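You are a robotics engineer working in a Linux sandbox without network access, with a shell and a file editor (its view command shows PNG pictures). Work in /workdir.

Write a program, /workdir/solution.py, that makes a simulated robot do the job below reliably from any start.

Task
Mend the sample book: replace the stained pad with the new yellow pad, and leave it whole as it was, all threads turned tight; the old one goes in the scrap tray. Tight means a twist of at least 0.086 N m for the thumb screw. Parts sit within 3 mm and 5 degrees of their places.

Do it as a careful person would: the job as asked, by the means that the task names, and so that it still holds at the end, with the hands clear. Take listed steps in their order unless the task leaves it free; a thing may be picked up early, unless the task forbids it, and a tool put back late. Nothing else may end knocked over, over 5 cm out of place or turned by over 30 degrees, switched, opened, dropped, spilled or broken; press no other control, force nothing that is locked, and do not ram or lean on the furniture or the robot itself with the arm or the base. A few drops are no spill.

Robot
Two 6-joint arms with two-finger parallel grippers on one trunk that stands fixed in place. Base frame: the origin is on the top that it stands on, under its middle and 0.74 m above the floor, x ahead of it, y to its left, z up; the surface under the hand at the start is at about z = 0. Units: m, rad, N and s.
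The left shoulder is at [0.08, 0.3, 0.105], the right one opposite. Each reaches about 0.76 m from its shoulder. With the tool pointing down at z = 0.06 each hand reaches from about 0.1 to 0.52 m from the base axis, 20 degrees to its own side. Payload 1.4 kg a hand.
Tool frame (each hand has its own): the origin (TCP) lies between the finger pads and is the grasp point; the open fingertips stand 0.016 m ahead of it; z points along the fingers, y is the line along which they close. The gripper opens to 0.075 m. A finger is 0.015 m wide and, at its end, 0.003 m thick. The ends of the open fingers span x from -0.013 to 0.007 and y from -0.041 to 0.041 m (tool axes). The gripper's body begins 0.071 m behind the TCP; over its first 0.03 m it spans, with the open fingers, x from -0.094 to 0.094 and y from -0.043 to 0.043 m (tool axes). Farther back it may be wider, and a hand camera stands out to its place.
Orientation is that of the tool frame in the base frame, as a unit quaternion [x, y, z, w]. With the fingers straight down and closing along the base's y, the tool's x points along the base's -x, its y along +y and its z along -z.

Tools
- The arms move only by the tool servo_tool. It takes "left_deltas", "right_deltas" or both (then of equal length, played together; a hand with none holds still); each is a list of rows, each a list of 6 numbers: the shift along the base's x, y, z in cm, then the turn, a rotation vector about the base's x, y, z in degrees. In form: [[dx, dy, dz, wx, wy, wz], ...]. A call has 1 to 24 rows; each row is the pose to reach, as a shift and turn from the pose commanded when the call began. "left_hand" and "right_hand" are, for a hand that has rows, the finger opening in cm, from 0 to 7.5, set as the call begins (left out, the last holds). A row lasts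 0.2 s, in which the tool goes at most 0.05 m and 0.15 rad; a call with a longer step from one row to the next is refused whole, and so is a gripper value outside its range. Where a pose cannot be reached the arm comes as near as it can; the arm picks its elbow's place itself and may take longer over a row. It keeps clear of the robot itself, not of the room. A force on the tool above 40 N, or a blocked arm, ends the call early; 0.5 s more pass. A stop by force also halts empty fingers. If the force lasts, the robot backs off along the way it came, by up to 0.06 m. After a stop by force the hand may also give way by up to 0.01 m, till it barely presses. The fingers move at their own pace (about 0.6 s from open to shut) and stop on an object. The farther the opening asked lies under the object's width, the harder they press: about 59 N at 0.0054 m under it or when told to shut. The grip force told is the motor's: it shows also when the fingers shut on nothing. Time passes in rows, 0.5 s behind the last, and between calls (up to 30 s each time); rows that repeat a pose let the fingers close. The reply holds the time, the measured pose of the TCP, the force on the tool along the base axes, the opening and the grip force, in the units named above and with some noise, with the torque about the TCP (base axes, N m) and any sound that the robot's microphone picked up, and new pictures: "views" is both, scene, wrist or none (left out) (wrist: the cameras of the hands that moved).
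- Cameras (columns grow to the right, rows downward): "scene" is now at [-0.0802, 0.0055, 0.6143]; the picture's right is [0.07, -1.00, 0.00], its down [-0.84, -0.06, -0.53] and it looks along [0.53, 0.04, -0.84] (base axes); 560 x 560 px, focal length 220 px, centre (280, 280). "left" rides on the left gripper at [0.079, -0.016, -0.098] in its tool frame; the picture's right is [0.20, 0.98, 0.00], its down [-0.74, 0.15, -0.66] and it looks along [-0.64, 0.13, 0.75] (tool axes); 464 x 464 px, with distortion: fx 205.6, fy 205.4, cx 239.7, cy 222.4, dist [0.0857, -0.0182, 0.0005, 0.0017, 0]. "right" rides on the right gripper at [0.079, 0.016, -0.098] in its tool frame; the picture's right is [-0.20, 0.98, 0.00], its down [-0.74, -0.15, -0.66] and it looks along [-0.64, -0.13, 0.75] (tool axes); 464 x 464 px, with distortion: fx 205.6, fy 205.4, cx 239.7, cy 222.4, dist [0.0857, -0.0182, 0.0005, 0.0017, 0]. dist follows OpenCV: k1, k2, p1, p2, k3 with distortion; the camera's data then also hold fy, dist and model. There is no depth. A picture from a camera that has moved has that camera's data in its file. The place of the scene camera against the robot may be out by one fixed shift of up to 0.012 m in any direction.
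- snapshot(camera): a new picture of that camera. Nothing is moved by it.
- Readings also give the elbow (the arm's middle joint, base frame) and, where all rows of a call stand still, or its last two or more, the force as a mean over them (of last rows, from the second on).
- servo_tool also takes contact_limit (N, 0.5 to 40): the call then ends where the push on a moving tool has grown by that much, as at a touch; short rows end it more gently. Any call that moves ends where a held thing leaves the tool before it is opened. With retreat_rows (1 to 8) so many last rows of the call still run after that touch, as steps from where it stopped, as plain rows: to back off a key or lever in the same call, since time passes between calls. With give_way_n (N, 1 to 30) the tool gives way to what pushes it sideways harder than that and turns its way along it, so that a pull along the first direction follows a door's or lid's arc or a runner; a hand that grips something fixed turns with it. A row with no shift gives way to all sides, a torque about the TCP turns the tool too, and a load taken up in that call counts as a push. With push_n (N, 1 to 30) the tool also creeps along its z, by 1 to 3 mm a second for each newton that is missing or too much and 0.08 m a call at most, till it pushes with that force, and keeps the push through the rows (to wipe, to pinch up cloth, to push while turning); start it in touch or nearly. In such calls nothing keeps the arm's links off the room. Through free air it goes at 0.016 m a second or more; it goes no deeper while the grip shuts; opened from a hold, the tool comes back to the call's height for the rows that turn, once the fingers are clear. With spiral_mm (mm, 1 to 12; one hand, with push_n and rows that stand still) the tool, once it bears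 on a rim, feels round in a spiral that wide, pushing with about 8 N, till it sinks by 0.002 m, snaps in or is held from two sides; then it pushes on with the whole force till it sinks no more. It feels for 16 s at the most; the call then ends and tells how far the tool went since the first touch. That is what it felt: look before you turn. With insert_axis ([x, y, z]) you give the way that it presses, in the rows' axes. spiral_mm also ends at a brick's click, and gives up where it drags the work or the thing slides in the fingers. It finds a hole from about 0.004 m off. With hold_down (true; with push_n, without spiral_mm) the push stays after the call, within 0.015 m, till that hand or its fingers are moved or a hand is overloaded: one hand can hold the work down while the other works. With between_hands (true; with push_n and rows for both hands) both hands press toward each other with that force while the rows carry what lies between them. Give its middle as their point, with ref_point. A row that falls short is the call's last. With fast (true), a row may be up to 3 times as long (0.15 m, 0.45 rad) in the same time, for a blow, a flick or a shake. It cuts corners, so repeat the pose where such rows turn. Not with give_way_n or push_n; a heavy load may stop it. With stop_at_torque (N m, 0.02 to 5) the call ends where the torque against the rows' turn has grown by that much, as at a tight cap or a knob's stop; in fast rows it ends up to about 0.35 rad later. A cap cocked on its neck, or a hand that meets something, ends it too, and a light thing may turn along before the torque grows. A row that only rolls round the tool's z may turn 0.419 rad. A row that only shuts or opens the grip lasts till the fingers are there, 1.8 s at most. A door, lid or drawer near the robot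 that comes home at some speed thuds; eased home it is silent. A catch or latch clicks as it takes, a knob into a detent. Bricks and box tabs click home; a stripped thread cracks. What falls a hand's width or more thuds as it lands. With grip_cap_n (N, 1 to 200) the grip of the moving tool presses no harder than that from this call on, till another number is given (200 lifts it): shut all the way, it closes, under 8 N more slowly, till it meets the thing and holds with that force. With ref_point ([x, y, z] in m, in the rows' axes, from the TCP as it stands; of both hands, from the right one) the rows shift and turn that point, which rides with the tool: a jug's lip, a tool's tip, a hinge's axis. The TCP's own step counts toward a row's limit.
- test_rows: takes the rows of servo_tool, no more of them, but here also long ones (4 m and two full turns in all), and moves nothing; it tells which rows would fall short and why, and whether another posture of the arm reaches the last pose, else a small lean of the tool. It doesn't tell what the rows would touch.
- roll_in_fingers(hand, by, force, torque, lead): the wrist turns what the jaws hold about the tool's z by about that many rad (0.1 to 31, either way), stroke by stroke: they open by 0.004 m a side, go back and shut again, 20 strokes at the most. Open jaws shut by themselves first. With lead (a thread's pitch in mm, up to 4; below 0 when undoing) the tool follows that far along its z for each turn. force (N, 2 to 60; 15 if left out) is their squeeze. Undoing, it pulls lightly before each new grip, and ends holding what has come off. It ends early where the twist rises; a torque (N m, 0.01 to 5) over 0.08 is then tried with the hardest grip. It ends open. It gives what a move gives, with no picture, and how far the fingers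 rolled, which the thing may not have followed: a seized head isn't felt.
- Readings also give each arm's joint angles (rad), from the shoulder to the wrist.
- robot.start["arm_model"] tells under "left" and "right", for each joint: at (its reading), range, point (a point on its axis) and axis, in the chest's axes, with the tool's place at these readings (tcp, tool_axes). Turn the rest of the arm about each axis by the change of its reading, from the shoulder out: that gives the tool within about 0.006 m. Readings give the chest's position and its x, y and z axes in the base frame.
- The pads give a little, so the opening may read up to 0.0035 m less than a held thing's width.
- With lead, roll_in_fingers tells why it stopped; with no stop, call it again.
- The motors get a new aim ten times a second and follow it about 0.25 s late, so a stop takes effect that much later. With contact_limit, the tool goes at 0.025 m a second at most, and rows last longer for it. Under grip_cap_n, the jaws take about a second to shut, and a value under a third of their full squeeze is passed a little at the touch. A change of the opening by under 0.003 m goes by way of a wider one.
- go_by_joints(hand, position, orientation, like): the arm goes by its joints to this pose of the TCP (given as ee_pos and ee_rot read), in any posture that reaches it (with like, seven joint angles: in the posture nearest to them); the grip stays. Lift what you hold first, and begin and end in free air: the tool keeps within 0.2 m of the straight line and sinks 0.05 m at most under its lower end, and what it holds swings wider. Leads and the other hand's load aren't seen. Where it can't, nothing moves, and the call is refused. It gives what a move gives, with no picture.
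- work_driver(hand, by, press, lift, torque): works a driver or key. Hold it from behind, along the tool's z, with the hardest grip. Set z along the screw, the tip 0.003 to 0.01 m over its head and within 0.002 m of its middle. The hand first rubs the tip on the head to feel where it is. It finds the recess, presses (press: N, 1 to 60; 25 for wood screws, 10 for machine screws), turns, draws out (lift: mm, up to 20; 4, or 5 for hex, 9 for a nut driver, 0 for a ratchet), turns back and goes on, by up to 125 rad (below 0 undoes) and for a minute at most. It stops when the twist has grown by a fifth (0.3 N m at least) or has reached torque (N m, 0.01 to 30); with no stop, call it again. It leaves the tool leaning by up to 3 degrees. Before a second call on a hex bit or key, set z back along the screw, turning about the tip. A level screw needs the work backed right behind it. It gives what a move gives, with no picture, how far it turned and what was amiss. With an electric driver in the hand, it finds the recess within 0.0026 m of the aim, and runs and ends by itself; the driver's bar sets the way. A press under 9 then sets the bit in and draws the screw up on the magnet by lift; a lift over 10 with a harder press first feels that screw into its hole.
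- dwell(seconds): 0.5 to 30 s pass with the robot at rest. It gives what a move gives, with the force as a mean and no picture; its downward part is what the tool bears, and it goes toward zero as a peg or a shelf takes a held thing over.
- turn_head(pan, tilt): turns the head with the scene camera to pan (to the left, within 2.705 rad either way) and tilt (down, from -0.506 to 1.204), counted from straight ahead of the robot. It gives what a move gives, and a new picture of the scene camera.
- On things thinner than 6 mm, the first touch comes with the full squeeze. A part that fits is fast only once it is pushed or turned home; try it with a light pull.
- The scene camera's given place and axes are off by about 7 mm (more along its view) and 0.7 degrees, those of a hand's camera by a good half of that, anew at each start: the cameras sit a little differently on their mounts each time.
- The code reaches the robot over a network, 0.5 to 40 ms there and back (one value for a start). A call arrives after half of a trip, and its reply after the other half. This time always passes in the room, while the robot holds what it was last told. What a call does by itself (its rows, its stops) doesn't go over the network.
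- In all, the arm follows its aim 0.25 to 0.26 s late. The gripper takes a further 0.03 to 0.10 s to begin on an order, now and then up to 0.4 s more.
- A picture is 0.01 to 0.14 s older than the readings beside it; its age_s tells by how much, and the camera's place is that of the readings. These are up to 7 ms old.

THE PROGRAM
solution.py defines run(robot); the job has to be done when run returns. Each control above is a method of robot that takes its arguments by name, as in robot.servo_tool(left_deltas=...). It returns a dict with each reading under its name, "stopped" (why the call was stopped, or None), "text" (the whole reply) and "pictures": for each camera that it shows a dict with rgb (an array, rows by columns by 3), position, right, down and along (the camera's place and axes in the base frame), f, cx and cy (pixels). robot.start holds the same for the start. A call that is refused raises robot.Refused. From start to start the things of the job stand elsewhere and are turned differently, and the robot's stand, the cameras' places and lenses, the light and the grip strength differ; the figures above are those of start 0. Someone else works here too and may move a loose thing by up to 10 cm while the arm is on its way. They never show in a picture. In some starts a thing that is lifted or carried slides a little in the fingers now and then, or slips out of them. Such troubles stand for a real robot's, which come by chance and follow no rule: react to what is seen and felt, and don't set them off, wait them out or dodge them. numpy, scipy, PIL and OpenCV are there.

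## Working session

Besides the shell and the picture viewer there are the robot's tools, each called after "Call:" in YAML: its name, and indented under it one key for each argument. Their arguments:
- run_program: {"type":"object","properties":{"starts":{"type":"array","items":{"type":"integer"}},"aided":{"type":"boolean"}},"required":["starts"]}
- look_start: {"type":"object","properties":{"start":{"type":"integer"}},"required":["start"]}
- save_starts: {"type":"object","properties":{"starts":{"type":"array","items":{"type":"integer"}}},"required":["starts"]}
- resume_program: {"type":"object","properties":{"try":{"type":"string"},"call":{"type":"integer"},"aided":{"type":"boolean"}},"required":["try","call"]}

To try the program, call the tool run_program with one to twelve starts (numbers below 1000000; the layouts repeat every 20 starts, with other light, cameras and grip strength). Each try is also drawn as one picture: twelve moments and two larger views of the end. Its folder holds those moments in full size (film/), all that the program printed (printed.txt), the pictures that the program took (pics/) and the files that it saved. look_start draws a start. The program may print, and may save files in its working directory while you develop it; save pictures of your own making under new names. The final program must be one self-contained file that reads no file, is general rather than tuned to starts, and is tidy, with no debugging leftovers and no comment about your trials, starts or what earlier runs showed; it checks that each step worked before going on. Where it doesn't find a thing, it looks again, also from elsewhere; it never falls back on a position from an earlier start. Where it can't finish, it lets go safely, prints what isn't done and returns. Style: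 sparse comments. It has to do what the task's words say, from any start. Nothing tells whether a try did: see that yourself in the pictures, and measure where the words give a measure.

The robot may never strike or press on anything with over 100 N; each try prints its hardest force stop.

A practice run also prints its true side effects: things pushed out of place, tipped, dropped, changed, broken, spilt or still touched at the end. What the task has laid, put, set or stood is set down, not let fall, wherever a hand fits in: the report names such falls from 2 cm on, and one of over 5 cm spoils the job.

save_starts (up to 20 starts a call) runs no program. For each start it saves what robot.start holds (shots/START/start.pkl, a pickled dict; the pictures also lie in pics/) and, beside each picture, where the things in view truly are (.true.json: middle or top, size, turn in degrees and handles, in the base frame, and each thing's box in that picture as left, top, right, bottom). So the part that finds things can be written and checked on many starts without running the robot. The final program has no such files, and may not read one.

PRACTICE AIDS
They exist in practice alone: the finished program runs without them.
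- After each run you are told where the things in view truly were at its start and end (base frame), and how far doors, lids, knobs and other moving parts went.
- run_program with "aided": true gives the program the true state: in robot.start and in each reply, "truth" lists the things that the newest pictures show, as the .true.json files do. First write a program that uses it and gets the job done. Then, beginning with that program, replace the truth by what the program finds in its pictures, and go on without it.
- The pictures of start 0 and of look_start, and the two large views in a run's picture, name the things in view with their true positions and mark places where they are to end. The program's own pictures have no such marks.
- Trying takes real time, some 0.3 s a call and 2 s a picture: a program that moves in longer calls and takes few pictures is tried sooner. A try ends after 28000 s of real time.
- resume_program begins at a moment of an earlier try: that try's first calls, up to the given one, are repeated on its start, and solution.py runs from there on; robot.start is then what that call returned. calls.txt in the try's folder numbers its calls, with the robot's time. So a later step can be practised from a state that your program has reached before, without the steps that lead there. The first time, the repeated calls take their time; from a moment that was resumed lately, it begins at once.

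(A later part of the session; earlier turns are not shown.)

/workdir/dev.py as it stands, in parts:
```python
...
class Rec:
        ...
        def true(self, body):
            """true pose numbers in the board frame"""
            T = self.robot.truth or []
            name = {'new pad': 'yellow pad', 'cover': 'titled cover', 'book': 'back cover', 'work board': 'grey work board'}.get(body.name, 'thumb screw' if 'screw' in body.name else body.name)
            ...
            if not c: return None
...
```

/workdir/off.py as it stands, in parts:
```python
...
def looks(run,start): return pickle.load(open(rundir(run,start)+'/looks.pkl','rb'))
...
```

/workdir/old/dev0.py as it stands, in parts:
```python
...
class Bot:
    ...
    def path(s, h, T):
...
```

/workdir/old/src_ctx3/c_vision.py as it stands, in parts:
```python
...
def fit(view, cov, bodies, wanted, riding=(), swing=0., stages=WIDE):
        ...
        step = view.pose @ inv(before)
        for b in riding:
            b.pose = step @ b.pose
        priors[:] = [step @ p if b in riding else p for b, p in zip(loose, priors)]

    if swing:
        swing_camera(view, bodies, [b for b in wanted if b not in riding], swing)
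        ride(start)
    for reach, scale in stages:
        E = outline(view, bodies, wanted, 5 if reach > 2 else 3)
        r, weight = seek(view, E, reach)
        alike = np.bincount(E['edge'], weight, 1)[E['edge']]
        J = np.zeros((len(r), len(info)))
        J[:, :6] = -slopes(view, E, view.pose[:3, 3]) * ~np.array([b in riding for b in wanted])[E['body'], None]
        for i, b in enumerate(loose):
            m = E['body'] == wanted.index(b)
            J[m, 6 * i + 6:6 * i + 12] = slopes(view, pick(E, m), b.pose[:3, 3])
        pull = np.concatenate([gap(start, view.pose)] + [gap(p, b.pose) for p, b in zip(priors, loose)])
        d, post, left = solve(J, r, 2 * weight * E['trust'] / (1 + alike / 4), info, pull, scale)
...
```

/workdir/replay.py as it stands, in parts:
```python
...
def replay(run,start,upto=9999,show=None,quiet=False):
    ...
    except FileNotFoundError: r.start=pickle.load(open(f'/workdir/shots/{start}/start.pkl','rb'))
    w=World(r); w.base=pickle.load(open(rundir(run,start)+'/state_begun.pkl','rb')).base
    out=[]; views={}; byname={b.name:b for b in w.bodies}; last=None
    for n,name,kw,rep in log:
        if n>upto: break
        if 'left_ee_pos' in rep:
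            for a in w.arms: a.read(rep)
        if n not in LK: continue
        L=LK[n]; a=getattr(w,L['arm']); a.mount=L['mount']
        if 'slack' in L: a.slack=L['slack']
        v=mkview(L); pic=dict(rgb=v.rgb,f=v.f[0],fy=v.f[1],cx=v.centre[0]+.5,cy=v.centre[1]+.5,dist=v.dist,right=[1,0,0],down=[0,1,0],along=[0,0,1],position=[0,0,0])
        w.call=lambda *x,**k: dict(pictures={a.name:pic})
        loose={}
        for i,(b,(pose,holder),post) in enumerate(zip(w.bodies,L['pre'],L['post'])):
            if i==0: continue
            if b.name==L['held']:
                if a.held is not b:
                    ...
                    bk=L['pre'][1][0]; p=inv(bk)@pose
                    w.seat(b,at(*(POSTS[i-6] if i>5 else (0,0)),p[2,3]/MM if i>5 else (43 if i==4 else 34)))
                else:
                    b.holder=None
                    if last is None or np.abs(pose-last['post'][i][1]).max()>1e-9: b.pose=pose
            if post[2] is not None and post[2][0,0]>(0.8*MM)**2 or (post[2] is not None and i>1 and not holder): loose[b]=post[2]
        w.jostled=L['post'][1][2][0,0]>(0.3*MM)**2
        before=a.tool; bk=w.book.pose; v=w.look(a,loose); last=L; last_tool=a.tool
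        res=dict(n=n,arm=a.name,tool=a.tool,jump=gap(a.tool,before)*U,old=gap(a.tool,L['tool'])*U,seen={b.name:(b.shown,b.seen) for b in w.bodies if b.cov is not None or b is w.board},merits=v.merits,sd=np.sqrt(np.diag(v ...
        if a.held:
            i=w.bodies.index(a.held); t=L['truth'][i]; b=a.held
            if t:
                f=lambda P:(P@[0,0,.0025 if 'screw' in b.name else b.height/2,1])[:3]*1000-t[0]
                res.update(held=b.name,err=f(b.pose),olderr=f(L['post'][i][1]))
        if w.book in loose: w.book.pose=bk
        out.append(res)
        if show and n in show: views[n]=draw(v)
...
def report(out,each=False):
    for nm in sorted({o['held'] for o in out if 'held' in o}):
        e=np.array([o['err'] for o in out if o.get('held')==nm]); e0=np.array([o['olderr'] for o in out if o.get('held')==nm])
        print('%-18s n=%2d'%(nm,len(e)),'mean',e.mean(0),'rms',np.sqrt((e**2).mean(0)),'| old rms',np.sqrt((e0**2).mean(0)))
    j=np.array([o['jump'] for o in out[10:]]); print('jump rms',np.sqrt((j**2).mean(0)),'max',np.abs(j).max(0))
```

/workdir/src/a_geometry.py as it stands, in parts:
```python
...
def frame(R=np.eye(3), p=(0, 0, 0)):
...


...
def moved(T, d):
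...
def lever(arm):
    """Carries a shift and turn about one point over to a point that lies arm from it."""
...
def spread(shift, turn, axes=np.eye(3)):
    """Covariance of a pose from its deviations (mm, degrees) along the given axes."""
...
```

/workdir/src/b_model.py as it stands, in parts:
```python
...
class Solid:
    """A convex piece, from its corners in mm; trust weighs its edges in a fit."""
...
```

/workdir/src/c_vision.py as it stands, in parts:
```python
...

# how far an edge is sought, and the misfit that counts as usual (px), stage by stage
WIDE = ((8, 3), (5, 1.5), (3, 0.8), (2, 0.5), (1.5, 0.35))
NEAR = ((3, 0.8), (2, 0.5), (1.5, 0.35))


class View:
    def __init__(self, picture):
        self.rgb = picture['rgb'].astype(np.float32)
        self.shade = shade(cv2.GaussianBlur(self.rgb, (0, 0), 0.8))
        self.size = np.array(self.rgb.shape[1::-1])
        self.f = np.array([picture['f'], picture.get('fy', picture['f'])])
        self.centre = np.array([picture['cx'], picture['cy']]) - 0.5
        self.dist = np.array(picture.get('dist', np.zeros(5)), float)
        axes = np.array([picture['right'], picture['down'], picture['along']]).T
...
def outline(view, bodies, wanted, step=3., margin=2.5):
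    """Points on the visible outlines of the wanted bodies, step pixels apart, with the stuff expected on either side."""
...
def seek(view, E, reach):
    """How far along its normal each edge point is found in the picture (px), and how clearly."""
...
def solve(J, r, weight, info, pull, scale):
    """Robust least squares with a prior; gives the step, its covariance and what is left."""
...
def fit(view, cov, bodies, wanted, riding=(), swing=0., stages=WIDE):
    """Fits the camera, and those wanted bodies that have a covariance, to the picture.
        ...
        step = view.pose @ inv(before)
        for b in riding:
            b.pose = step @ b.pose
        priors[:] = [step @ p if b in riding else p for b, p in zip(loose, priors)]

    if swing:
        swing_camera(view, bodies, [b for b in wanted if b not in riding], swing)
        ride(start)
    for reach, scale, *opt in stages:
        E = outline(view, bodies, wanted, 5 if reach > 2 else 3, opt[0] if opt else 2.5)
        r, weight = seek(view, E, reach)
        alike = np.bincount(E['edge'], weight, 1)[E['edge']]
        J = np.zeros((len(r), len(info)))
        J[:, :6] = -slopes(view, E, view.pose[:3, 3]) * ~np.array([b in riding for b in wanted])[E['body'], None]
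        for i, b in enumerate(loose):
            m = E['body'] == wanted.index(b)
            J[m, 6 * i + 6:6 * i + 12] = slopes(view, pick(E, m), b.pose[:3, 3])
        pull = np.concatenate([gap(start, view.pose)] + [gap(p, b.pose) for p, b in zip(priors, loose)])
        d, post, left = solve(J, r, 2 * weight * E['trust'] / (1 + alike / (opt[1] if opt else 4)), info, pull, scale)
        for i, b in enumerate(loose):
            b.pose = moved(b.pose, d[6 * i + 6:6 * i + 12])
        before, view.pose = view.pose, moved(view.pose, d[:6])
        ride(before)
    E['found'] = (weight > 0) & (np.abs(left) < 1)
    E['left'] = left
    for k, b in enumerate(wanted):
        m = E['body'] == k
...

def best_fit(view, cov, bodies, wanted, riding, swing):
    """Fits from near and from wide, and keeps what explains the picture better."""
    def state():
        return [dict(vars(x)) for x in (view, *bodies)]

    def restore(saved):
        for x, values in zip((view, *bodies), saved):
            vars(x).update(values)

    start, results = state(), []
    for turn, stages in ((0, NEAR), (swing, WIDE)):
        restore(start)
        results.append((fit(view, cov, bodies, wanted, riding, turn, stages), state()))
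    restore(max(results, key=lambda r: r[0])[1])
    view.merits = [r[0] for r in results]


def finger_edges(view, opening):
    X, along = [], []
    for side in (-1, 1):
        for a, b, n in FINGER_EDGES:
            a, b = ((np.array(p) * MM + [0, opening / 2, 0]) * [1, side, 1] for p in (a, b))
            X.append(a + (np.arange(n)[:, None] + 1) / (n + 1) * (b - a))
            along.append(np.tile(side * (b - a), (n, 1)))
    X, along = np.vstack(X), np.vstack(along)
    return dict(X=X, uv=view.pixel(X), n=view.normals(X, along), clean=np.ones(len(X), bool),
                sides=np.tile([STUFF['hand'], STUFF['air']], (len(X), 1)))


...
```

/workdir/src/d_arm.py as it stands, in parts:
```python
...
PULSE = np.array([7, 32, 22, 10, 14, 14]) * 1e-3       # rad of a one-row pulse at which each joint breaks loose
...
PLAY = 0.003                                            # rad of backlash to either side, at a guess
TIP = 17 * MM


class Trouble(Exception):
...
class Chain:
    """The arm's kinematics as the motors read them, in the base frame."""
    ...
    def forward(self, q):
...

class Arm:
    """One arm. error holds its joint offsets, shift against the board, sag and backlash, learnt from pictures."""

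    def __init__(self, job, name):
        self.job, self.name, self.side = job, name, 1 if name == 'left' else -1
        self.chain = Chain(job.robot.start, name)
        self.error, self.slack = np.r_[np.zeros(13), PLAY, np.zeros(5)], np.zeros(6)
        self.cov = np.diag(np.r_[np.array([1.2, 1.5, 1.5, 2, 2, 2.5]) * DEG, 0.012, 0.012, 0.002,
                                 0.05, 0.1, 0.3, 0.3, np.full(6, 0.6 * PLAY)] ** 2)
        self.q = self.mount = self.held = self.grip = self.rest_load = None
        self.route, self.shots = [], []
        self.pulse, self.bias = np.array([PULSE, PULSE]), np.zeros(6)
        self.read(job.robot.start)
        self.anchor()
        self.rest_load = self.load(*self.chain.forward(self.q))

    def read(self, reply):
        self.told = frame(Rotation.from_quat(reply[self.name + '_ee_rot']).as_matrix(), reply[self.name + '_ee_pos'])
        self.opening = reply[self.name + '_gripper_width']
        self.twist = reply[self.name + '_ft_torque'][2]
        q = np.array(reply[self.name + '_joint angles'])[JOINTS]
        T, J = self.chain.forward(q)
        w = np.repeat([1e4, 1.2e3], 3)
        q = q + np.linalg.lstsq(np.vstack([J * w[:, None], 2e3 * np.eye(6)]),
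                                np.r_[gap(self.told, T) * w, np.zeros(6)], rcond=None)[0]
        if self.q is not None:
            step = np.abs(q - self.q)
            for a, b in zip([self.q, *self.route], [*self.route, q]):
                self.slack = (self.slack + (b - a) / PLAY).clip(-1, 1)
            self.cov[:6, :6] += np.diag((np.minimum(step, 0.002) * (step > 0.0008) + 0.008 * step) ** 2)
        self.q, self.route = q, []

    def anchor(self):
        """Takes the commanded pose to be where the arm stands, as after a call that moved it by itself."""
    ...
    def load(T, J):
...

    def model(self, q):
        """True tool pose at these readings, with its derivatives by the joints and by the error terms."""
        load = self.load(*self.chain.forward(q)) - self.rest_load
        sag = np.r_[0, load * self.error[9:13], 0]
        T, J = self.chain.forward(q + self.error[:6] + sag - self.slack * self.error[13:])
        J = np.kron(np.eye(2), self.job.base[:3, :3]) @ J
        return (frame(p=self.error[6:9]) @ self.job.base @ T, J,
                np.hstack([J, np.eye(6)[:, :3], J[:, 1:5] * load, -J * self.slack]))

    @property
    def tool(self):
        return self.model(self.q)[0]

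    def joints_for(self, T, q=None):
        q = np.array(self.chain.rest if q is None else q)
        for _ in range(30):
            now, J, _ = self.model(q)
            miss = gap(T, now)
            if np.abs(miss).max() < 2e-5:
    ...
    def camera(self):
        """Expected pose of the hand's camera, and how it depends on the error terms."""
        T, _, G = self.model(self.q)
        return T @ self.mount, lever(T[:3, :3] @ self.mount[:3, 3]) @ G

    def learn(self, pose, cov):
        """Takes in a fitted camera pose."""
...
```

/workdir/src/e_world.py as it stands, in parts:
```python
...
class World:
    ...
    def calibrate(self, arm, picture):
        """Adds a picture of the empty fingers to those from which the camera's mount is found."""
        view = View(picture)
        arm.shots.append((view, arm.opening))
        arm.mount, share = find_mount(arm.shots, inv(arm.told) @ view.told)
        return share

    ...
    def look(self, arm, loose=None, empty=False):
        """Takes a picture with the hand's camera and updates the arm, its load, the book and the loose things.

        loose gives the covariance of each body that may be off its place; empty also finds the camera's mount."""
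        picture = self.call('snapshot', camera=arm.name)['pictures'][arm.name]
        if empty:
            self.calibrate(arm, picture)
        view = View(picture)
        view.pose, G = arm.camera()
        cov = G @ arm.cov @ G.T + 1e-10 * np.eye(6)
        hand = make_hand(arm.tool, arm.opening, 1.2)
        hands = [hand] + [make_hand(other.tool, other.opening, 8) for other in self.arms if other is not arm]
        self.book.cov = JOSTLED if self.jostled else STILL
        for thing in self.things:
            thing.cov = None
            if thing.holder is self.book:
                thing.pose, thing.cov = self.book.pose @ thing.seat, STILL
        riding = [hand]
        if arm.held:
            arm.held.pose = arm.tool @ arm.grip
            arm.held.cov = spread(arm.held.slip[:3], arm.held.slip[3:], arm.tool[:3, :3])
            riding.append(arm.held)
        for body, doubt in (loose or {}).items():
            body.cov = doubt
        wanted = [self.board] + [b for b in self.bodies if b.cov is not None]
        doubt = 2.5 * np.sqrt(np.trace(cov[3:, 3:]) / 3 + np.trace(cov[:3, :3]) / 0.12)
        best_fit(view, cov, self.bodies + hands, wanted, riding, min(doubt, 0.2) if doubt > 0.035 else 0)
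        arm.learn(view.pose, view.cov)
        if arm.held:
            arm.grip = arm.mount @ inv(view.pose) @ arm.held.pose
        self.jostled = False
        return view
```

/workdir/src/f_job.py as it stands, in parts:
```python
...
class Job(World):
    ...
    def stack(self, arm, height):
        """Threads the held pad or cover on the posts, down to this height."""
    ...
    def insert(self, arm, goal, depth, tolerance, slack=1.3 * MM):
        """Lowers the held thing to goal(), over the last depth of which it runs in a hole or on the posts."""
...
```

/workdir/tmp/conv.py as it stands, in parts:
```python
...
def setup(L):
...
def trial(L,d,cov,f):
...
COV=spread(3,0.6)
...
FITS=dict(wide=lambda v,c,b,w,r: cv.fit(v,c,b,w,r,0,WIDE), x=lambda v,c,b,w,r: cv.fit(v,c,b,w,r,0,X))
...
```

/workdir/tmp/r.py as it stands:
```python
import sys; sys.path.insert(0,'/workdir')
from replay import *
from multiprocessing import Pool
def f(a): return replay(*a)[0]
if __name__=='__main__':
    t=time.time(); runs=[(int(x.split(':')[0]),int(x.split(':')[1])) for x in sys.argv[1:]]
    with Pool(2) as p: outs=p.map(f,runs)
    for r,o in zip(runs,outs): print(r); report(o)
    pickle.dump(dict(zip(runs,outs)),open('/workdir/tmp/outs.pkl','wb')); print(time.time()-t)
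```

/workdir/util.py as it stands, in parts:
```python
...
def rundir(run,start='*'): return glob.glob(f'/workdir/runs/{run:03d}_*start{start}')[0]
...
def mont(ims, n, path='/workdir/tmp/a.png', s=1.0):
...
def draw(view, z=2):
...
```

```bash
cd /workdir && cat > tmp/gold.py <<'E'
import sys; sys.path.insert(0,'/workdir/tmp')
from conv import *
def gold(L):
    rng=np.random.default_rng(L['n'])
    R=[trial(L,rng.multivariate_normal(np.zeros(6),COV)*(k>0)*.5,COV*4,FITS['xz'[k%2]]) for k in range(4)]
    r=max(R,key=lambda r:r[0])
    return L['n'],dict(cam=r[2].pose,cov=r[2].cov,merit=r[0],tool=r[1])
def sel2(run,start):
    LK=looks(run,start); out=[]; last=None
    for L in LK:
        if last is None or np.linalg.norm(gap(L['tool'],last['tool'])*U)>6 or L['held']!=last['held']: out.append(L); last=L
    return out
if __name__=='__main__':
    for a in sys.argv[1:]:
        run,start=map(int,a.split(':'))
        with Pool(2) as p: G=dict(p.map(gold,sel2(run,start)))
        pickle.dump(G,open(f'/workdir/tmp/gold_{run}_{start}.pkl','wb')); print(len(G))
E
OMP_NUM_THREADS=1 OPENBLAS_NUM_THREADS=1 python3 tmp/gold.py 16:1 16:7
cat > tmp/batch.py <<'E'
import sys; sys.path.insert(0,'/workdir')
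from off import *
from scipy.optimize import least_squares
class Fake: pass
def data(run,start,arm):
    G=pickle.load(open(f'/workdir/tmp/gold_{run}_{start}.pkl','rb')); LK={L['n']:L for L in looks(run,start)}
    r=Fake(); r.start=pickle.load(open(f'/workdir/shots/{start}/start.pkl','rb'))
    w=World(r); w.base=pickle.load(open(rundir(run,start)+'/state_begun.pkl','rb')).base; a=getattr(w,arm); D=[]
    for n,name,kw,rep in load(run,start):
        if 'left_ee_pos' in rep: a.read(rep)
        if n in G and LK[n]['arm']==arm: D.append(dict(n=n,q=a.q.copy(),slack=a.slack.copy(),held=LK[n]['held'],opening=a.opening,**G[n])); a.mount=LK[n]['mount']
    return a,D
if __name__=='__main__':
  for run,start in ((16,1),(16,7)):
    a,D=data(run,start,'left'); e0=a.error.copy(); sd=np.sqrt(np.diag(World(a.job.robot).left.cov))
    def res(x,raw=False):
        a.error=e0+x*sd; out=[]
        for d in D:
            a.q,a.slack=d['q'],d['slack']; T=a.tool; C=T@a.mount
            A=lever(T[:3,3]-C[:3,3]); cov=A@d['cov']@A.T+spread(.4,.1)
            g=gap(d['cam']@inv(a.mount),T)
            out.append(g*U if raw else np.linalg.solve(np.linalg.cholesky(cov),g))
        return np.array(out) if raw else np.r_[np.concatenate(out),x]
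    s=least_squares(res,np.zeros(19),loss='soft_l1'); R=res(s.x,True)
    print(run,start,'params',a.error[:6]/DEG,a.error[6:9]*1000,a.error[9:13],a.error[13:]*1000,'rms',np.sqrt((R**2).mean(0)))
    for d,r in zip(D,R):
        if np.abs(r[:3]).max()>1.2 or d['held']: print(d['n'],(d['held'] or '-')[:6].ljust(6),(d['tool'][:3,3]*1000).round(),r.round(1),'q',d['q'])
E
python3 tmp/batch.py
```

```text
53
57
16 1 params [ 0.73 -0.98  1.17  1.72 -0.17  1.43] [13.29 -2.22 -1.83] [-0.06 -0.22 -0.13  0.64] [ 2.13  0.78 -0.4  -0.38 -0.49 -0.2 ] rms [0.57 0.6  1.35 0.22 0.25 0.1 ]
20 -      [20. 58. 89.] [ 0.3 -1.3 -1.  -0.4 -0.1 -0.1] q [ 0.79  0.32  1.58  1.2   1.57 -1.63]
94 left t [15. 55. 76.] [ 1.1 -0.2 -0.1  0.2  0.6  0.3] q [0.56 0.32 1.64 1.14 1.59 1.58]
98 left t [106.  23.  62.] [-0.2 -1.   0.9  0.1 -0.1 -0.1] q [0.5  0.68 1.15 1.26 1.58 1.71]
109 left t [111.  26.  55.] [-0.1 -0.9  0.7  0.   0.1  0. ] q [0.49 0.7  1.15 1.25 1.58 1.7 ]
119 left t [111.  26.  45.] [0.4 0.5 0.5 0.1 0.2 0. ] q [0.5  0.71 1.18 1.22 1.57 1.7 ]
129 -      [ 16. -57.  84.] [ 0.  -1.  -3.1 -0.3  0.  -0. ] q [ 0.98  0.65  1.1   1.35  1.57 -1.65]
132 -      [ 14. -56.  65.] [ 0.  -1.1 -3.  -0.4 -0.  -0. ] q [ 0.98  0.65  1.19  1.28  1.57 -1.65]
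141 -      [ 17. -54.  70.] [ 0.3 -0.6 -2.8 -0.4 -0.  -0. ] q [ 0.98  0.64  1.17  1.29  1.58 -1.64]
203 -      [ 14. -56.  74.] [ 1.1  0.3 -1.7  0.4  0.3  0.2] q [0.78 0.63 1.17 1.29 1.58 1.61]
205 right  [ 14. -56.  78.] [ 1.1  0.4 -1.8  0.3  0.5  0.2] q [0.78 0.62 1.17 1.29 1.58 1.61]
209 right  [110. -26.  69.] [ 0.  -0.3  0.6 -0.1  0.1  0. ] q [0.59 0.82 0.89 1.38 1.57 1.8 ]
223 right  [110. -24.  59.] [-0.2 -0.6  1.4  0.  -0.1  0.1] q [0.59 0.82 0.93 1.34 1.57 1.8 ]
237 right  [110. -23.  47.] [ 0.3  0.3  0.9 -0.   0.   0.1] q [0.59 0.82 0.97 1.3  1.57 1.8 ]
239 right  [109. -23.  54.] [ 0.2  0.1  0.5 -0.  -0.  -0. ] q [0.59 0.82 0.95 1.33 1.56 1.8 ]
258 right  [111. -24.  47.] [-0.   0.3  0.   0.1  0.2  0. ] q [0.59 0.82 0.96 1.31 1.58 1.81]
260 right  [111. -24.  56.] [ 0.2  0.  -0.   0.   0.1 -0. ] q [0.59 0.82 0.93 1.34 1.58 1.81]
263 right  [111. -24.  47.] [-0.  -0.2  0.6 -0.   0.1 -0.1] q [0.59 0.82 0.97 1.3  1.58 1.81]
265 right  [110. -24.  55.] [ 0.1 -0.1  0.  -0.   0.1  0. ] q [0.59 0.82 0.94 1.33 1.58 1.81]
270 right  [110. -23.  47.] [-0.1 -0.2  0.2  0.   0.1  0. ] q [0.59 0.83 0.96 1.32 1.58 1.81]
286 right  [110. -24.  57.] [-0.5 -0.5 -0.   0.   0.1 -0.1] q [0.59 0.83 0.91 1.36 1.58 1.82]
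305 right  [109. -23.  47.] [-0.3 -0.2  0.4 -0.   0.2 -0.1] q [0.59 0.83 0.96 1.32 1.58 1.82]
314 -      [-1.  5. 73.] [-0.7  0.6 -2.4  0.2 -0.4 -0.1] q [ 0.89  0.58  1.27  1.26  1.58 -0.7 ]
316 -      [ 0.  2. 59.] [-0.5  0.9 -1.9  0.3 -0.5  0. ] q [ 0.89  0.58  1.32  1.2   1.57 -0.71]
322 cover  [-2.  2. 63.] [-0.8  0.8 -2.9  0.2 -0.4 -0.1] q [ 0.89  0.58  1.3   1.23  1.56 -0.71]
325 cover  [ 32. 225.  73.] [ 0.9  0.3  0.5 -0.3 -0.4 -0.2] q [ 0.31  0.17  1.84  1.09  1.56 -1.29]
327 cover  [ 31. 225.  46.] [ 0.3  0.7  0.  -0.3 -0.3 -0.1] q [ 0.31  0.2   1.92  0.99  1.56 -1.29]
330 cover  [ 31. 226.  36.] [-0.2  1.  -0.5 -0.4 -0.2 -0. ] q [ 0.31  0.21  1.95  0.95  1.56 -1.29]
373 new pa [-62. 229.  70.] [-0.2  0.2  0.5 -0.1 -0.1 -0. ] q [ 0.43 -0.13  2.17  1.11  1.57 -1.17]
376 new pa [-0.  7. 66.] [-0.3  0.2 -2.7  0.1 -0.5 -0. ] q [ 0.88  0.57  1.31  1.23  1.56 -0.73]
433 new pa [-1.  4. 54.] [-1.1  0.3 -1.8  0.2 -0.4 -0.2] q [ 0.88  0.57  1.35  1.18  1.56 -0.72]
446 new pa [ 1.  5. 65.] [-0.8  0.4 -2.   0.2 -0.4 -0.1] q [ 0.87  0.57  1.32  1.21  1.57 -0.72]
16 7 params [-0.49 -0.86  0.04  0.51 -1.23  3.26] [24.08  8.82 -3.01] [-0.07 -0.    0.07  1.12] [ 1.15  0.5  -0.22  0.09  2.15  0.39] rms [0.66 0.56 0.71 0.31 0.23 0.15]
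92 left t [16. 54. 77.] [0.5 0.3 0.2 0.2 0.5 0. ] q [0.28 0.15 1.87 1.12 1.6  1.57]
96 left t [110.  27.  62.] [ 0.9  0.2  1.2 -0.1  0.1  0.2] q [0.28 0.52 1.43 1.19 1.6  1.69]
110 left t [110.  23.  55.] [ 0.6 -0.3  1.  -0.2  0.1  0.3] q [0.29 0.54 1.43 1.18 1.59 1.7 ]
126 left t [109.  24.  45.] [ 1.1 -0.1  0.6  0.2  0.1 -0. ] q [0.29 0.54 1.47 1.14 1.59 1.7 ]
136 -      [ 15. -56.  87.] [-0.1 -0.8 -1.5  0.1 -0.1 -0. ] q [ 0.82  0.39  1.51  1.25  1.59 -1.62]
139 -      [ 14. -57.  68.] [-0.2 -0.6 -1.2  0.1 -0.2 -0. ] q [ 0.82  0.39  1.58  1.17  1.58 -1.62]
242 right  [ 16. -55.  77.] [ 1.5 -0.  -1.1  0.7  0.4  0.1] q [0.57 0.36 1.59 1.18 1.59 1.59]
246 right  [110. -25.  63.] [ 0.  -1.   0.7  0.3 -0.1 -0.1] q [0.39 0.6  1.29 1.23 1.59 1.7 ]
251 right  [110. -23.  57.] [ 0.3 -1.   1.   0.2 -0.1 -0.1] q [0.39 0.61 1.3  1.23 1.59 1.7 ]
254 right  [109. -22.  46.] [ 0.4 -0.8  0.6  0.3  0.  -0.2] q [0.39 0.62 1.34 1.19 1.59 1.7 ]
265 -      [-1. -0. 59.] [-1.7 -0.4 -0.9  0.4 -0.3 -0.2] q [ 0.69  0.34  1.69  1.11  1.58 -0.94]
274 cover  [ 0.  3. 63.] [-0.4  0.5 -1.   0.2 -0.3 -0.1] q [ 0.69  0.34  1.67  1.14  1.58 -0.94]
277 cover  [ 28. 229.  69.] [-0.2  0.3  0.6  0.  -0.4  0.2] q [-0.01  0.15  1.9   1.11  1.58 -1.65]
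279 cover  [ 30. 228.  45.] [-0.2  0.1  0.1 -0.3 -0.2  0.1] q [-0.02  0.18  1.96  1.02  1.57 -1.65]
282 cover  [ 29. 229.  35.] [-0.3  0.8  0.  -0.5 -0.2  0.3] q [-0.02  0.19  1.98  0.99  1.57 -1.65]
347 new pa [-61. 229.  71.] [ 0.2  0.7  0.4 -0.7 -0.1  0. ] q [-0.02 -0.19  2.22  1.13  1.58 -1.65]
350 new pa [ 1.  6. 72.] [-0.4  0.5 -1.   0.2 -0.4 -0.1] q [ 0.68  0.32  1.67  1.15  1.57 -0.97]
359 new pa [-0.  5. 55.] [-1.1  0.3 -0.7  0.2 -0.2 -0.2] q [ 0.68  0.33  1.72  1.09  1.56 -0.96]
375 cover  [ 28. 229.  63.] [-0.1  1.  -0.1 -0.3 -0.3 -0.2] q [-0.02  0.16  1.91  1.1   1.57 -1.65]
378 cover  [-0.  3. 68.] [-1.   0.9 -1.   0.2 -0.2 -0.2] q [ 0.68  0.31  1.69  1.13  1.56 -0.95]
398 cover  [-1.  3. 58.] [-0.9  0.5 -0.7  0.2 -0.4 -0.2] q [ 0.68  0.35  1.68  1.13  1.56 -0.95]
431 left t [15. 58. 82.] [ 0.2  0.4 -0.4 -0.3  0.1 -0. ] q [ 0.55  0.21  1.78  1.17  1.59 -1.43]
446 left t [14. 53. 72.] [ 0.2  0.4 -0.4 -0.1 -0.1 -0.1] q [ 0.56  0.22  1.8   1.15  1.58 -1.43]
```

```bash
cd /workdir && cat > tmp/batch2.py <<'E'
import sys; sys.path.insert(0,'/workdir/tmp')
from batch import *
def fk(a,q,ex):
    c=a.chain; T=np.eye(4)
    for j,(axis,point,turn) in enumerate(zip(c.axes,c.points,q-c.rest)):
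        E=frame(p=point)@frame(rot(ex[j,3:]),ex[j,:3])@frame(p=-point)
        R=rot(axis*turn); T=T@E@frame(R,point-R@point)
    return T@c.tool@frame(rot(ex[6,3:]),ex[6,:3])
for run,start,arm in ((16,1,'left'),(16,7,'left')):
    a,D=data(run,start,arm); sd=np.sqrt(np.diag(World(a.job.robot).left.cov)); e0=a.error.copy()
    loads=[a.load(*a.chain.forward(d['q']))-a.rest_load for d in D]
    Ws=[]
    for d in D:
        T=d['cam']@inv(a.mount); A=lever(T[:3,3]-d['cam'][:3,3]); Ws.append(np.linalg.inv(np.linalg.cholesky(A@d['cov']@A.T+spread(.4,.1))))
    def res(x,raw=False):
        e=e0+x[:19]*sd; ex=x[19:].reshape(7,6)*np.repeat([.003,.015],3); out=[]
        for d,l,W in zip(D,loads,Ws):
            T=frame(p=e[6:9])@a.job.base@fk(a,d['q']+e[:6]+np.r_[0,l*e[9:13],0]-d['slack']*e[13:],ex)
            g=gap(d['cam']@inv(a.mount),T); out.append(g*U if raw else W@g)
        return np.array(out) if raw else np.r_[np.concatenate(out),x]
    x=np.zeros(61)
    for it in range(3):
        r=res(x); J=np.stack([(res(x+1e-4*e)-r)/1e-4 for e in np.eye(61)],1)
        x[:19]-=np.linalg.lstsq(J[:,:19],r,rcond=None)[0]
    r=res(x); S=list(range(19)); print(run,start,'chi2',r@r,len(r))
    for step in range(6):
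        c=[]
        for k in range(19,61):
            if k in S: continue
            d=np.linalg.lstsq(J[:,S+[k]],-r,rcond=None)[0]; rr=r+J[:,S+[k]]@d; c.append((rr@rr,k,d[-1]))
        c.sort(); print(['j%d.%s %.0f (%.2f)'%((k-19)//6,'x y z rx ry rz'.split()[(k-19)%6],v,d) for v,k,d in c[:5]]); S.append(c[0][1])
        xx=x.copy(); xx[S]+=np.linalg.lstsq(J[:,S],-r,rcond=None)[0]; R=res(xx,True); print('   rms',np.sqrt((R**2).mean(0)))
E
python3 tmp/batch2.py
```

```text
16 1 chi2 723.280237822467 313
['j6.rx 499 (-0.43)', 'j0.rx 573 (0.84)', 'j0.ry 598 (-0.90)', 'j3.rz 705 (0.74)', 'j6.x 707 (0.17)']
   rms [0.54 0.55 1.16 0.17 0.21 0.1 ]
['j0.ry 236 (-1.36)', 'j0.rx 304 (0.96)', 'j5.x 484 (-0.70)', 'j4.x 484 (-0.70)', 'j1.x 484 (-0.70)']
   rms [0.58 0.53 0.45 0.13 0.18 0.1 ]
['j6.x 199 (0.27)', 'j3.y 222 (0.82)', 'j1.y 222 (0.82)', 'j4.y 222 (0.82)', 'j2.y 222 (0.81)']
   rms [0.47 0.5  0.39 0.13 0.14 0.1 ]
['j0.rx 188 (0.32)', 'j3.rz 190 (0.51)', 'j2.z 192 (-0.37)', 'j2.x 192 (-0.72)', 'j1.x 193 (-0.45)']
   rms [0.47 0.5  0.36 0.1  0.13 0.1 ]
['j1.x 179 (-0.56)', 'j5.x 179 (-0.55)', 'j4.x 179 (-0.55)', 'j2.z 179 (-0.41)', 'j3.x 180 (-0.42)']
   rms [0.43 0.5  0.36 0.09 0.12 0.1 ]
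['j2.y 171 (0.69)', 'j3.y 171 (0.69)', 'j1.y 171 (0.69)', 'j4.y 171 (0.69)', 'j5.y 172 (0.68)']
   rms [0.41 0.49 0.35 0.09 0.12 0.1 ]
16 7 chi2 489.0008573383949 331
['j0.ry 400 (-0.93)', 'j6.rx 404 (-0.27)', 'j6.x 427 (0.31)', 'j0.rx 439 (0.36)', 'j1.x 463 (1.11)']
   rms [0.62 0.59 0.4  0.24 0.21 0.15]
['j6.rx 276 (-0.34)', 'j6.x 313 (0.37)', 'j1.x 365 (1.30)', 'j5.x 366 (1.28)', 'j4.x 366 (1.28)']
   rms [0.53 0.57 0.3  0.22 0.13 0.15]
['j6.x 199 (0.35)', 'j2.z 261 (0.54)', 'j2.x 262 (1.08)', 'j6.y 262 (-0.11)', 'j6.rz 263 (0.48)']
   rms [0.46 0.44 0.27 0.21 0.11 0.15]
['j6.y 188 (-0.10)', 'j6.rz 189 (0.43)', 'j2.z 193 (0.36)', 'j2.x 193 (0.72)', 'j6.ry 195 (0.11)']
   rms [0.41 0.46 0.27 0.2  0.1  0.15]
['j6.ry 184 (0.11)', 'j3.rx 185 (-0.47)', 'j0.rx 186 (0.08)', 'j2.x 187 (0.36)', 'j5.ry 187 (0.43)']
   rms [0.4  0.45 0.28 0.19 0.1  0.15]
['j3.rx 181 (-0.43)', 'j2.x 183 (0.39)', 'j2.z 183 (0.19)', 'j3.rz 183 (0.22)', 'j2.rx 183 (0.08)']
   rms [0.41 0.46 0.28 0.19 0.1  0.14]
```

```bash
cd /workdir && python3 - <<'E'
p='src/d_arm.py'; s=open(p).read()
a=s.index('class Arm:'); b=s.index('    def read(self, reply):')
s=s[:a]+'''class Arm:
    """One arm. error holds what pictures have taught about it, in the parts that the slices above name."""

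    def __init__(self, job, name):
        self.job, self.name, self.side = job, name, 1 if name == 'left' else -1
        self.chain = Chain(job.robot.start, name)
        self.q = self.held = self.grip = None
        self.route, self.shots = [], []
        self.pulse, self.bias, self.slack = np.array([PULSE, PULSE]), np.zeros(6), np.zeros(6)
        self.read(job.robot.start)
        self.anchor()
        self.rest_load = self.load(*self.chain.forward(self.q))
        self.finger_mount = inv(self.told) @ View(job.robot.start['pictures'][name]).told
        mount = spread(0.3, 0.35)
        mount[:3, :3] += np.outer(self.finger_mount[:3, 3], self.finger_mount[:3, 3]) * 0.012 ** 2
        self.error = np.zeros(28)
        self.error[BACKLASH.start] = PLAY
        self.cov = block_diag(np.diag((np.array([1.2, 1.5, 1.5, 2, 2, 2.5]) * DEG) ** 2),
                              spread([12, 12, 3], [0.7, 0.7, 0]), np.diag([0.05, 0.1, 0.3, 0.3]) ** 2,
                              np.diag([0.6, 0.3, 0.3, 0.3, 0.3, 0.3]) ** 2 * PLAY ** 2, mount)

'''+s[b:]
s=s.replace('''TIP = 17 * MM
''','''TIP = 17 * MM
OFFSETS, FOOTING, SAG, BACKLASH, MOUNT = slice(0, 6), slice(6, 12), slice(12, 16), slice(16, 22), slice(22, 28)
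''')
a=s.index('    def model(self, q):'); b=s.index('    @property\n    def tool')
s=s[:a]+'''    def model(self, q):
        """True tool pose at these readings, with its derivatives by the joints and by the error terms."""
        load = self.load(*self.chain.forward(q)) - self.rest_load
        sag = np.r_[0, load * self.error[SAG], 0]
        T, J = self.chain.forward(q + self.error[OFFSETS] + sag - self.slack * self.error[BACKLASH])
        shoulder = frame(p=self.chain.points[0])
        footing = moved(self.job.base @ shoulder, self.error[FOOTING])
        T, J = footing @ inv(shoulder) @ T, np.kron(np.eye(2), footing[:3, :3]) @ J
        return T, J, np.hstack([J, lever(T[:3, 3] - footing[:3, 3]), J[:, 1:5] * load, -J * self.slack])

    @property
    def mount(self):
        return moved(np.eye(4), self.error[MOUNT]) @ self.finger_mount

'''+s[b:]
s=s.replace('''        return T @ self.mount, lever(T[:3, :3] @ self.mount[:3, 3]) @ G
''','''        return T @ self.mount, lever(T[:3, :3] @ self.mount[:3, 3]) @ np.hstack([G, np.kron(np.eye(2), T[:3, :3])])

    def unsettled(self):
        """The covariance of the error terms if something unforeseen has happened to the arm or the board."""
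        return self.cov + np.diag(np.r_[np.array([0, 0, 0, 0.5, 0.5, 0.5]) * DEG, np.full(3, 2.5 * MM), np.zeros(19)] ** 2)
''')
open(p,'w').write(s)

p='src/e_world.py'; s=open(p).read()
s=s.replace("arm.mount, share = find_mount","arm.finger_mount, share = find_mount")
s=s.replace('''        cov = G @ arm.cov @ G.T + 1e-10 * np.eye(6)
''','''        cov, wider = (G @ c @ G.T + 1e-10 * np.eye(6) for c in (arm.cov, arm.unsettled()))
''')
s=s.replace('''        best_fit(view, cov, self.bodies + hands, wanted, riding, min(doubt, 0.2) if doubt > 0.035 else 0)
        arm.learn(view.pose, view.cov)
''','''        swing = min(doubt, 0.2) if doubt > 0.035 else 0
        ways = [(0, cov, 0, NEAR), (1, cov, swing, WIDE), (4, wider, 0, FAR)]
        if best_fit(view, self.bodies + hands, wanted, riding, ways) == 2:
            arm.cov = arm.unsettled()
        arm.learn(view.pose, view.cov)
''')
open(p,'w').write(s)

p='src/c_vision.py'; s=open(p).read()
a=s.index('# how far an edge is sought'); b=s.index('class View')
s=s[:a]+'''# how far an edge is sought, and the misfit that counts as usual (px), stage by stage
NEAR = ((3, 0.8), (2, 0.5), (1.5, 0.35))
WIDE = ((8, 3), (5, 1.5)) + NEAR
FAR = ((24, 6), (20, 5), (12, 3)) + WIDE


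'''+s[b:]
s=s.replace('''    for reach, scale, *opt in stages:
        E = outline(view, bodies, wanted, 5 if reach > 2 else 3, opt[0] if opt else 2.5)
''','''    for reach, scale in stages:
        E = outline(view, bodies, wanted, 5 if reach > 2 else 3, 0.7 * reach if reach > 8 else 2.5)
''')
s=s.replace("(1 + alike / (opt[1] if opt else 4))","(1 + alike / max(4, 2 * reach))")
a=s.index('def best_fit('); b=s.index('def finger_edges')
s=s[:a]+'''def best_fit(view, bodies, wanted, riding, ways):
    """Fits in each way (handicap, covariance, swing, stages), keeps the best result and tells which that was."""
    def state():
        return [dict(vars(x)) for x in (view, *bodies)]

    def restore(saved):
        for x, values in zip((view, *bodies), saved):
            vars(x).update(values)

    start, merits, states = state(), [], []
    for handicap, cov, swing, stages in ways:
        restore(start)
        merits.append(fit(view, cov, bodies, wanted, riding, swing, stages) - handicap)
        states.append(state())
    restore(states[np.argmax(merits)])
    view.merits = merits
    return np.argmax(merits)


'''+s[b:]
open(p,'w').write(s)
p='replay.py'; s=open(p).read()
s=s.replace("a.mount=L['mount']","a.finger_mount=L.get('finger_mount',L['mount'])")
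s=s.replace("res=dict(n=n,","res=dict(error=a.error.copy(),n=n,")
s=s.replace("    j=np.array(","""    for arm in ('left','right'):
        e=[o['error'] for o in out if o['arm']==arm][-1]; print(arm,'foot',e[FOOTING]*U,'sag',e[SAG],'bl',e[BACKLASH]*1000,'mount',e[MOUNT]*U)
    print('ways',np.bincount([np.argmax(o['merits']) for o in out]))
    j=np.array(""")
open(p,'w').write(s)
E
OMP_NUM_THREADS=1 OPENBLAS_NUM_THREADS=1 python3 tmp/r.py 16:1 16:7
```

```text
(16, 1)
cover              n= 4 mean [-0.34  0.29  0.2 ] rms [0.54 0.51 0.35] | old rms [0.54 0.73 1.23]
left thumb screw   n= 6 mean [0.47 0.58 0.19] rms [0.5  0.67 0.4 ] | old rms [0.28 0.46 0.85]
new pad            n=23 mean [-0.15  0.19  0.68] rms [0.33 0.41 0.76] | old rms [1.29 0.52 3.17]
right thumb screw  n=22 mean [0.48 0.23 0.25] rms [0.57 0.34 0.44] | old rms [0.41 0.36 1.51]
stained pad        n= 4 mean [-0.41  0.21  0.44] rms [0.55 0.31 0.56] | old rms [0.93 0.82 0.88]
left foot [11.33 -0.36 -0.1   0.19 -0.8  -0.  ] sag [-0.01  0.   -0.11  0.03] bl [2.57 0.4  0.22 0.39 0.43 0.37] mount [ 0.59 -0.05 -0.66 -0.46 -0.06 -0.09]
right foot [-5.53 -2.73  0.5   0.08 -0.92 -0.  ] sag [-0.01 -0.02  0.02 -0.01] bl [ 3.18  0.13 -0.22  0.35  0.45 -0.03] mount [ 0.38  0.1  -0.45  0.42 -0.06 -0.03]
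ways [95 13  3]
jump rms [0.36 0.43 0.46 0.06 0.07 0.08] max [1.59 1.69 2.14 0.28 0.27 0.38]
(16, 7)
cover              n=10 mean [-0.28  0.1  -0.22] rms [0.4  0.63 0.46] | old rms [0.42 1.   0.42]
left thumb screw   n= 8 mean [-0.2   0.53  0.15] rms [0.3  0.65 0.45] | old rms [0.44 0.32 1.16]
new pad            n= 5 mean [-0.34  0.24  0.75] rms [0.4  0.53 0.82] | old rms [0.37 1.17 0.61]
right thumb screw  n= 4 mean [-0.18  0.43  0.51] rms [0.45 0.5  0.65] | old rms [0.64 0.37 0.98]
stained pad        n= 4 mean [-0.01  0.62  0.21] rms [0.33 0.64 0.34] | old rms [0.32 0.55 0.43]
left foot [23.33  9.44 -1.73 -0.07 -1.02  0.  ] sag [-0.03 -0.01 -0.1   0.15] bl [2.28 0.12 0.31 0.46 0.47 0.03] mount [ 0.83 -0.22 -0.92 -0.26  0.    0.01]
right foot [16.03  2.24 -0.38 -0.15 -0.42 -0.  ] sag [-0.01 -0.   -0.11 -0.08] bl [3.52 0.29 0.15 0.19 0.37 0.04] mount [ 0.44  0.14 -0.53  0.36 -0.22 -0.06]
ways [95 13  4]
jump rms [0.35 0.41 0.35 0.06 0.06 0.09] max [1.87 1.69 1.57 0.19 0.31 0.27]
28.282646656036377
```

```bash
cd /workdir && cat > tmp/t.py <<'E'
import sys; sys.path.insert(0,'/workdir/tmp')
from conv import *
ims=[]
for run,start,n in ((16,1,350),(16,1,358),(16,7,319),(16,7,328)):
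    L={L['n']:L for L in looks(run,start)}[n]
    v,bs,wanted,riding=setup(L); tray=bs[5]; tray.cov=SHIFTED; wanted.append(tray)
    cv.fit(v,spread(1,.3),bs,wanted,riding,0,WIDE)
    print(gap(tray.pose,at(-55,-225,12))*U,tray.shown,tray.seen,L['truth'][5])
    ims.append(draw(v)[:720])
mont(ims,2,s=.85)
E
python3 tmp/t.py
```

```text
[-0.21  0.51 -0.    0.    0.   -0.34] 154 0.6688311688311688 ([-55, -225, 23], 0.0, 0)
[-0.17  0.36 -0.    0.    0.   -0.28] 171 0.5847953216374269 ([-55, -225, 23], 0.0, 0)
[ 0.   -0.   -0.   -0.    0.   -0.15] 135 0.5259259259259259 ([-55, -225, 23], 0.0, 0)
[ 0.47  0.59 -0.   -0.   -0.    1.16] 172 0.3313953488372093 ([-55, -225, 23], 0.0, 0)
```

View /workdir/tmp/a.png

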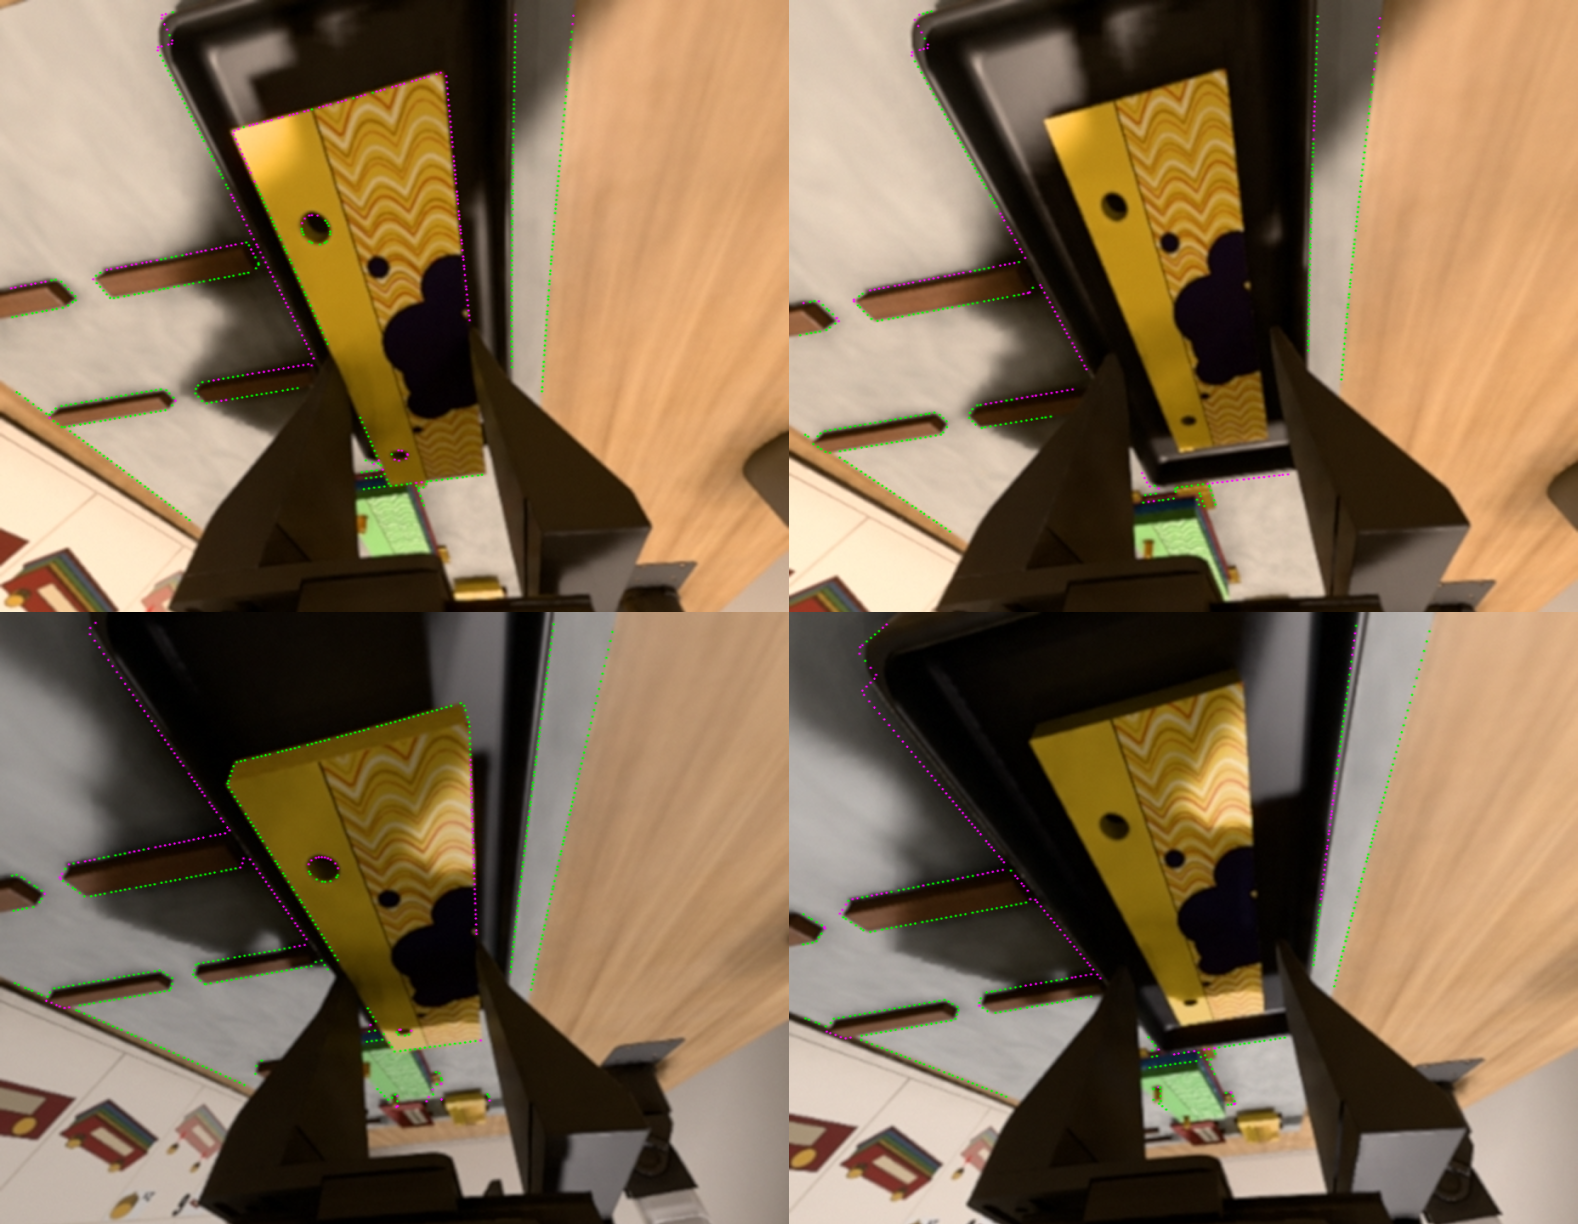

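```bash
cd /workdir && python3 - <<'E'
import json,glob
S=set()
for s in range(20):
    T=json.load(open(glob.glob(f'/workdir/shots/{s}/pics/*scene*.true.json')[0]))
    T=T if isinstance(T,list) else T.get('things',T)
    for t in T:
        if t['name'] in('scrap tray','yellow pad','grey work board','titled cover','thumb screw'): S.add((t['name'],str(t.get('size'))))
print(S)
E
cat > tmp/t.py <<'E'
import sys; sys.path.insert(0,'/workdir/tmp')
from conv import *
import itertools
def tray(a,b,c,inset,h=22):
    solids=[]
    rim=[(a-c,b),(a,b-c)]
    ring=[(sx*x,sy*y) for sx,sy,o in ((1,1,1),(1,-1,-1),(-1,-1,1),(-1,1,-1)) for x,y in rim[::o]]
    for p,q in zip(ring,ring[1:]+ring[:1]):
        solids.append(Solid([(x-np.sign(x)*d,y-np.sign(y)*d,z) for x,y in (p,q) for d,z in ((0,h),(3,h),(inset,0),(inset+3,0))],'tray',0.3))
    solids.append(box(0,0,2*(a-inset-3),2*(b-inset-3),0,4,'tray',0))
    return solids
Ls=[{L['n']:L for L in looks(run,start)}[n] for run,start,n in ((16,1,350),(16,1,358),(16,7,319),(16,7,328),(16,1,352),(16,7,321))]
S=[]
for L in Ls:
    v,bs,wanted,riding=setup(L); cv.fit(v,spread(1,.3),bs,wanted,riding,0,WIDE); S.append((v,bs))
def score(p):
    tot=0
    for v,bs in S:
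        t=bs[5]; t.solids=tray(*p); E=outline(v,bs,[t]); r,w=seek(v,E,3); tot+=((w>0)/(1+(r/.7)**2)).sum()
    return tot
p=[47.5,101,5,4,22]
for it in range(3):
    for k,st in enumerate((.5,1,1.5,1.5,1)):
        c=[(score(p[:k]+[p[k]+d*st]+p[k+1:]),p[k]+d*st) for d in (-2,-1,0,1,2) if p[k]+d*st>.1]; p[k]=max(c)[1]
    print(p,max(c)[0])
E
python3 tmp/t.py
```

```text
{('thumb screw', '[0.022, 0.022, 0.021]'), ('titled cover', '[0.166, 0.058, 0.004]'), ('scrap tray', '[0.205, 0.095, 0.022]'), ('scrap tray', '[0.196, 0.086]'), ('grey work board', '[0.68, 0.3, 0.024]'), ('yellow pad', '[0.16, 0.052, 0.009]')}
[47.5, 100, 6.5, 5.5, 22] 374.0687320681062
[47.5, 100, 6.5, 5.5, 22] 374.0687320681062
[47.5, 100, 6.5, 5.5, 22] 374.0687320681062
```

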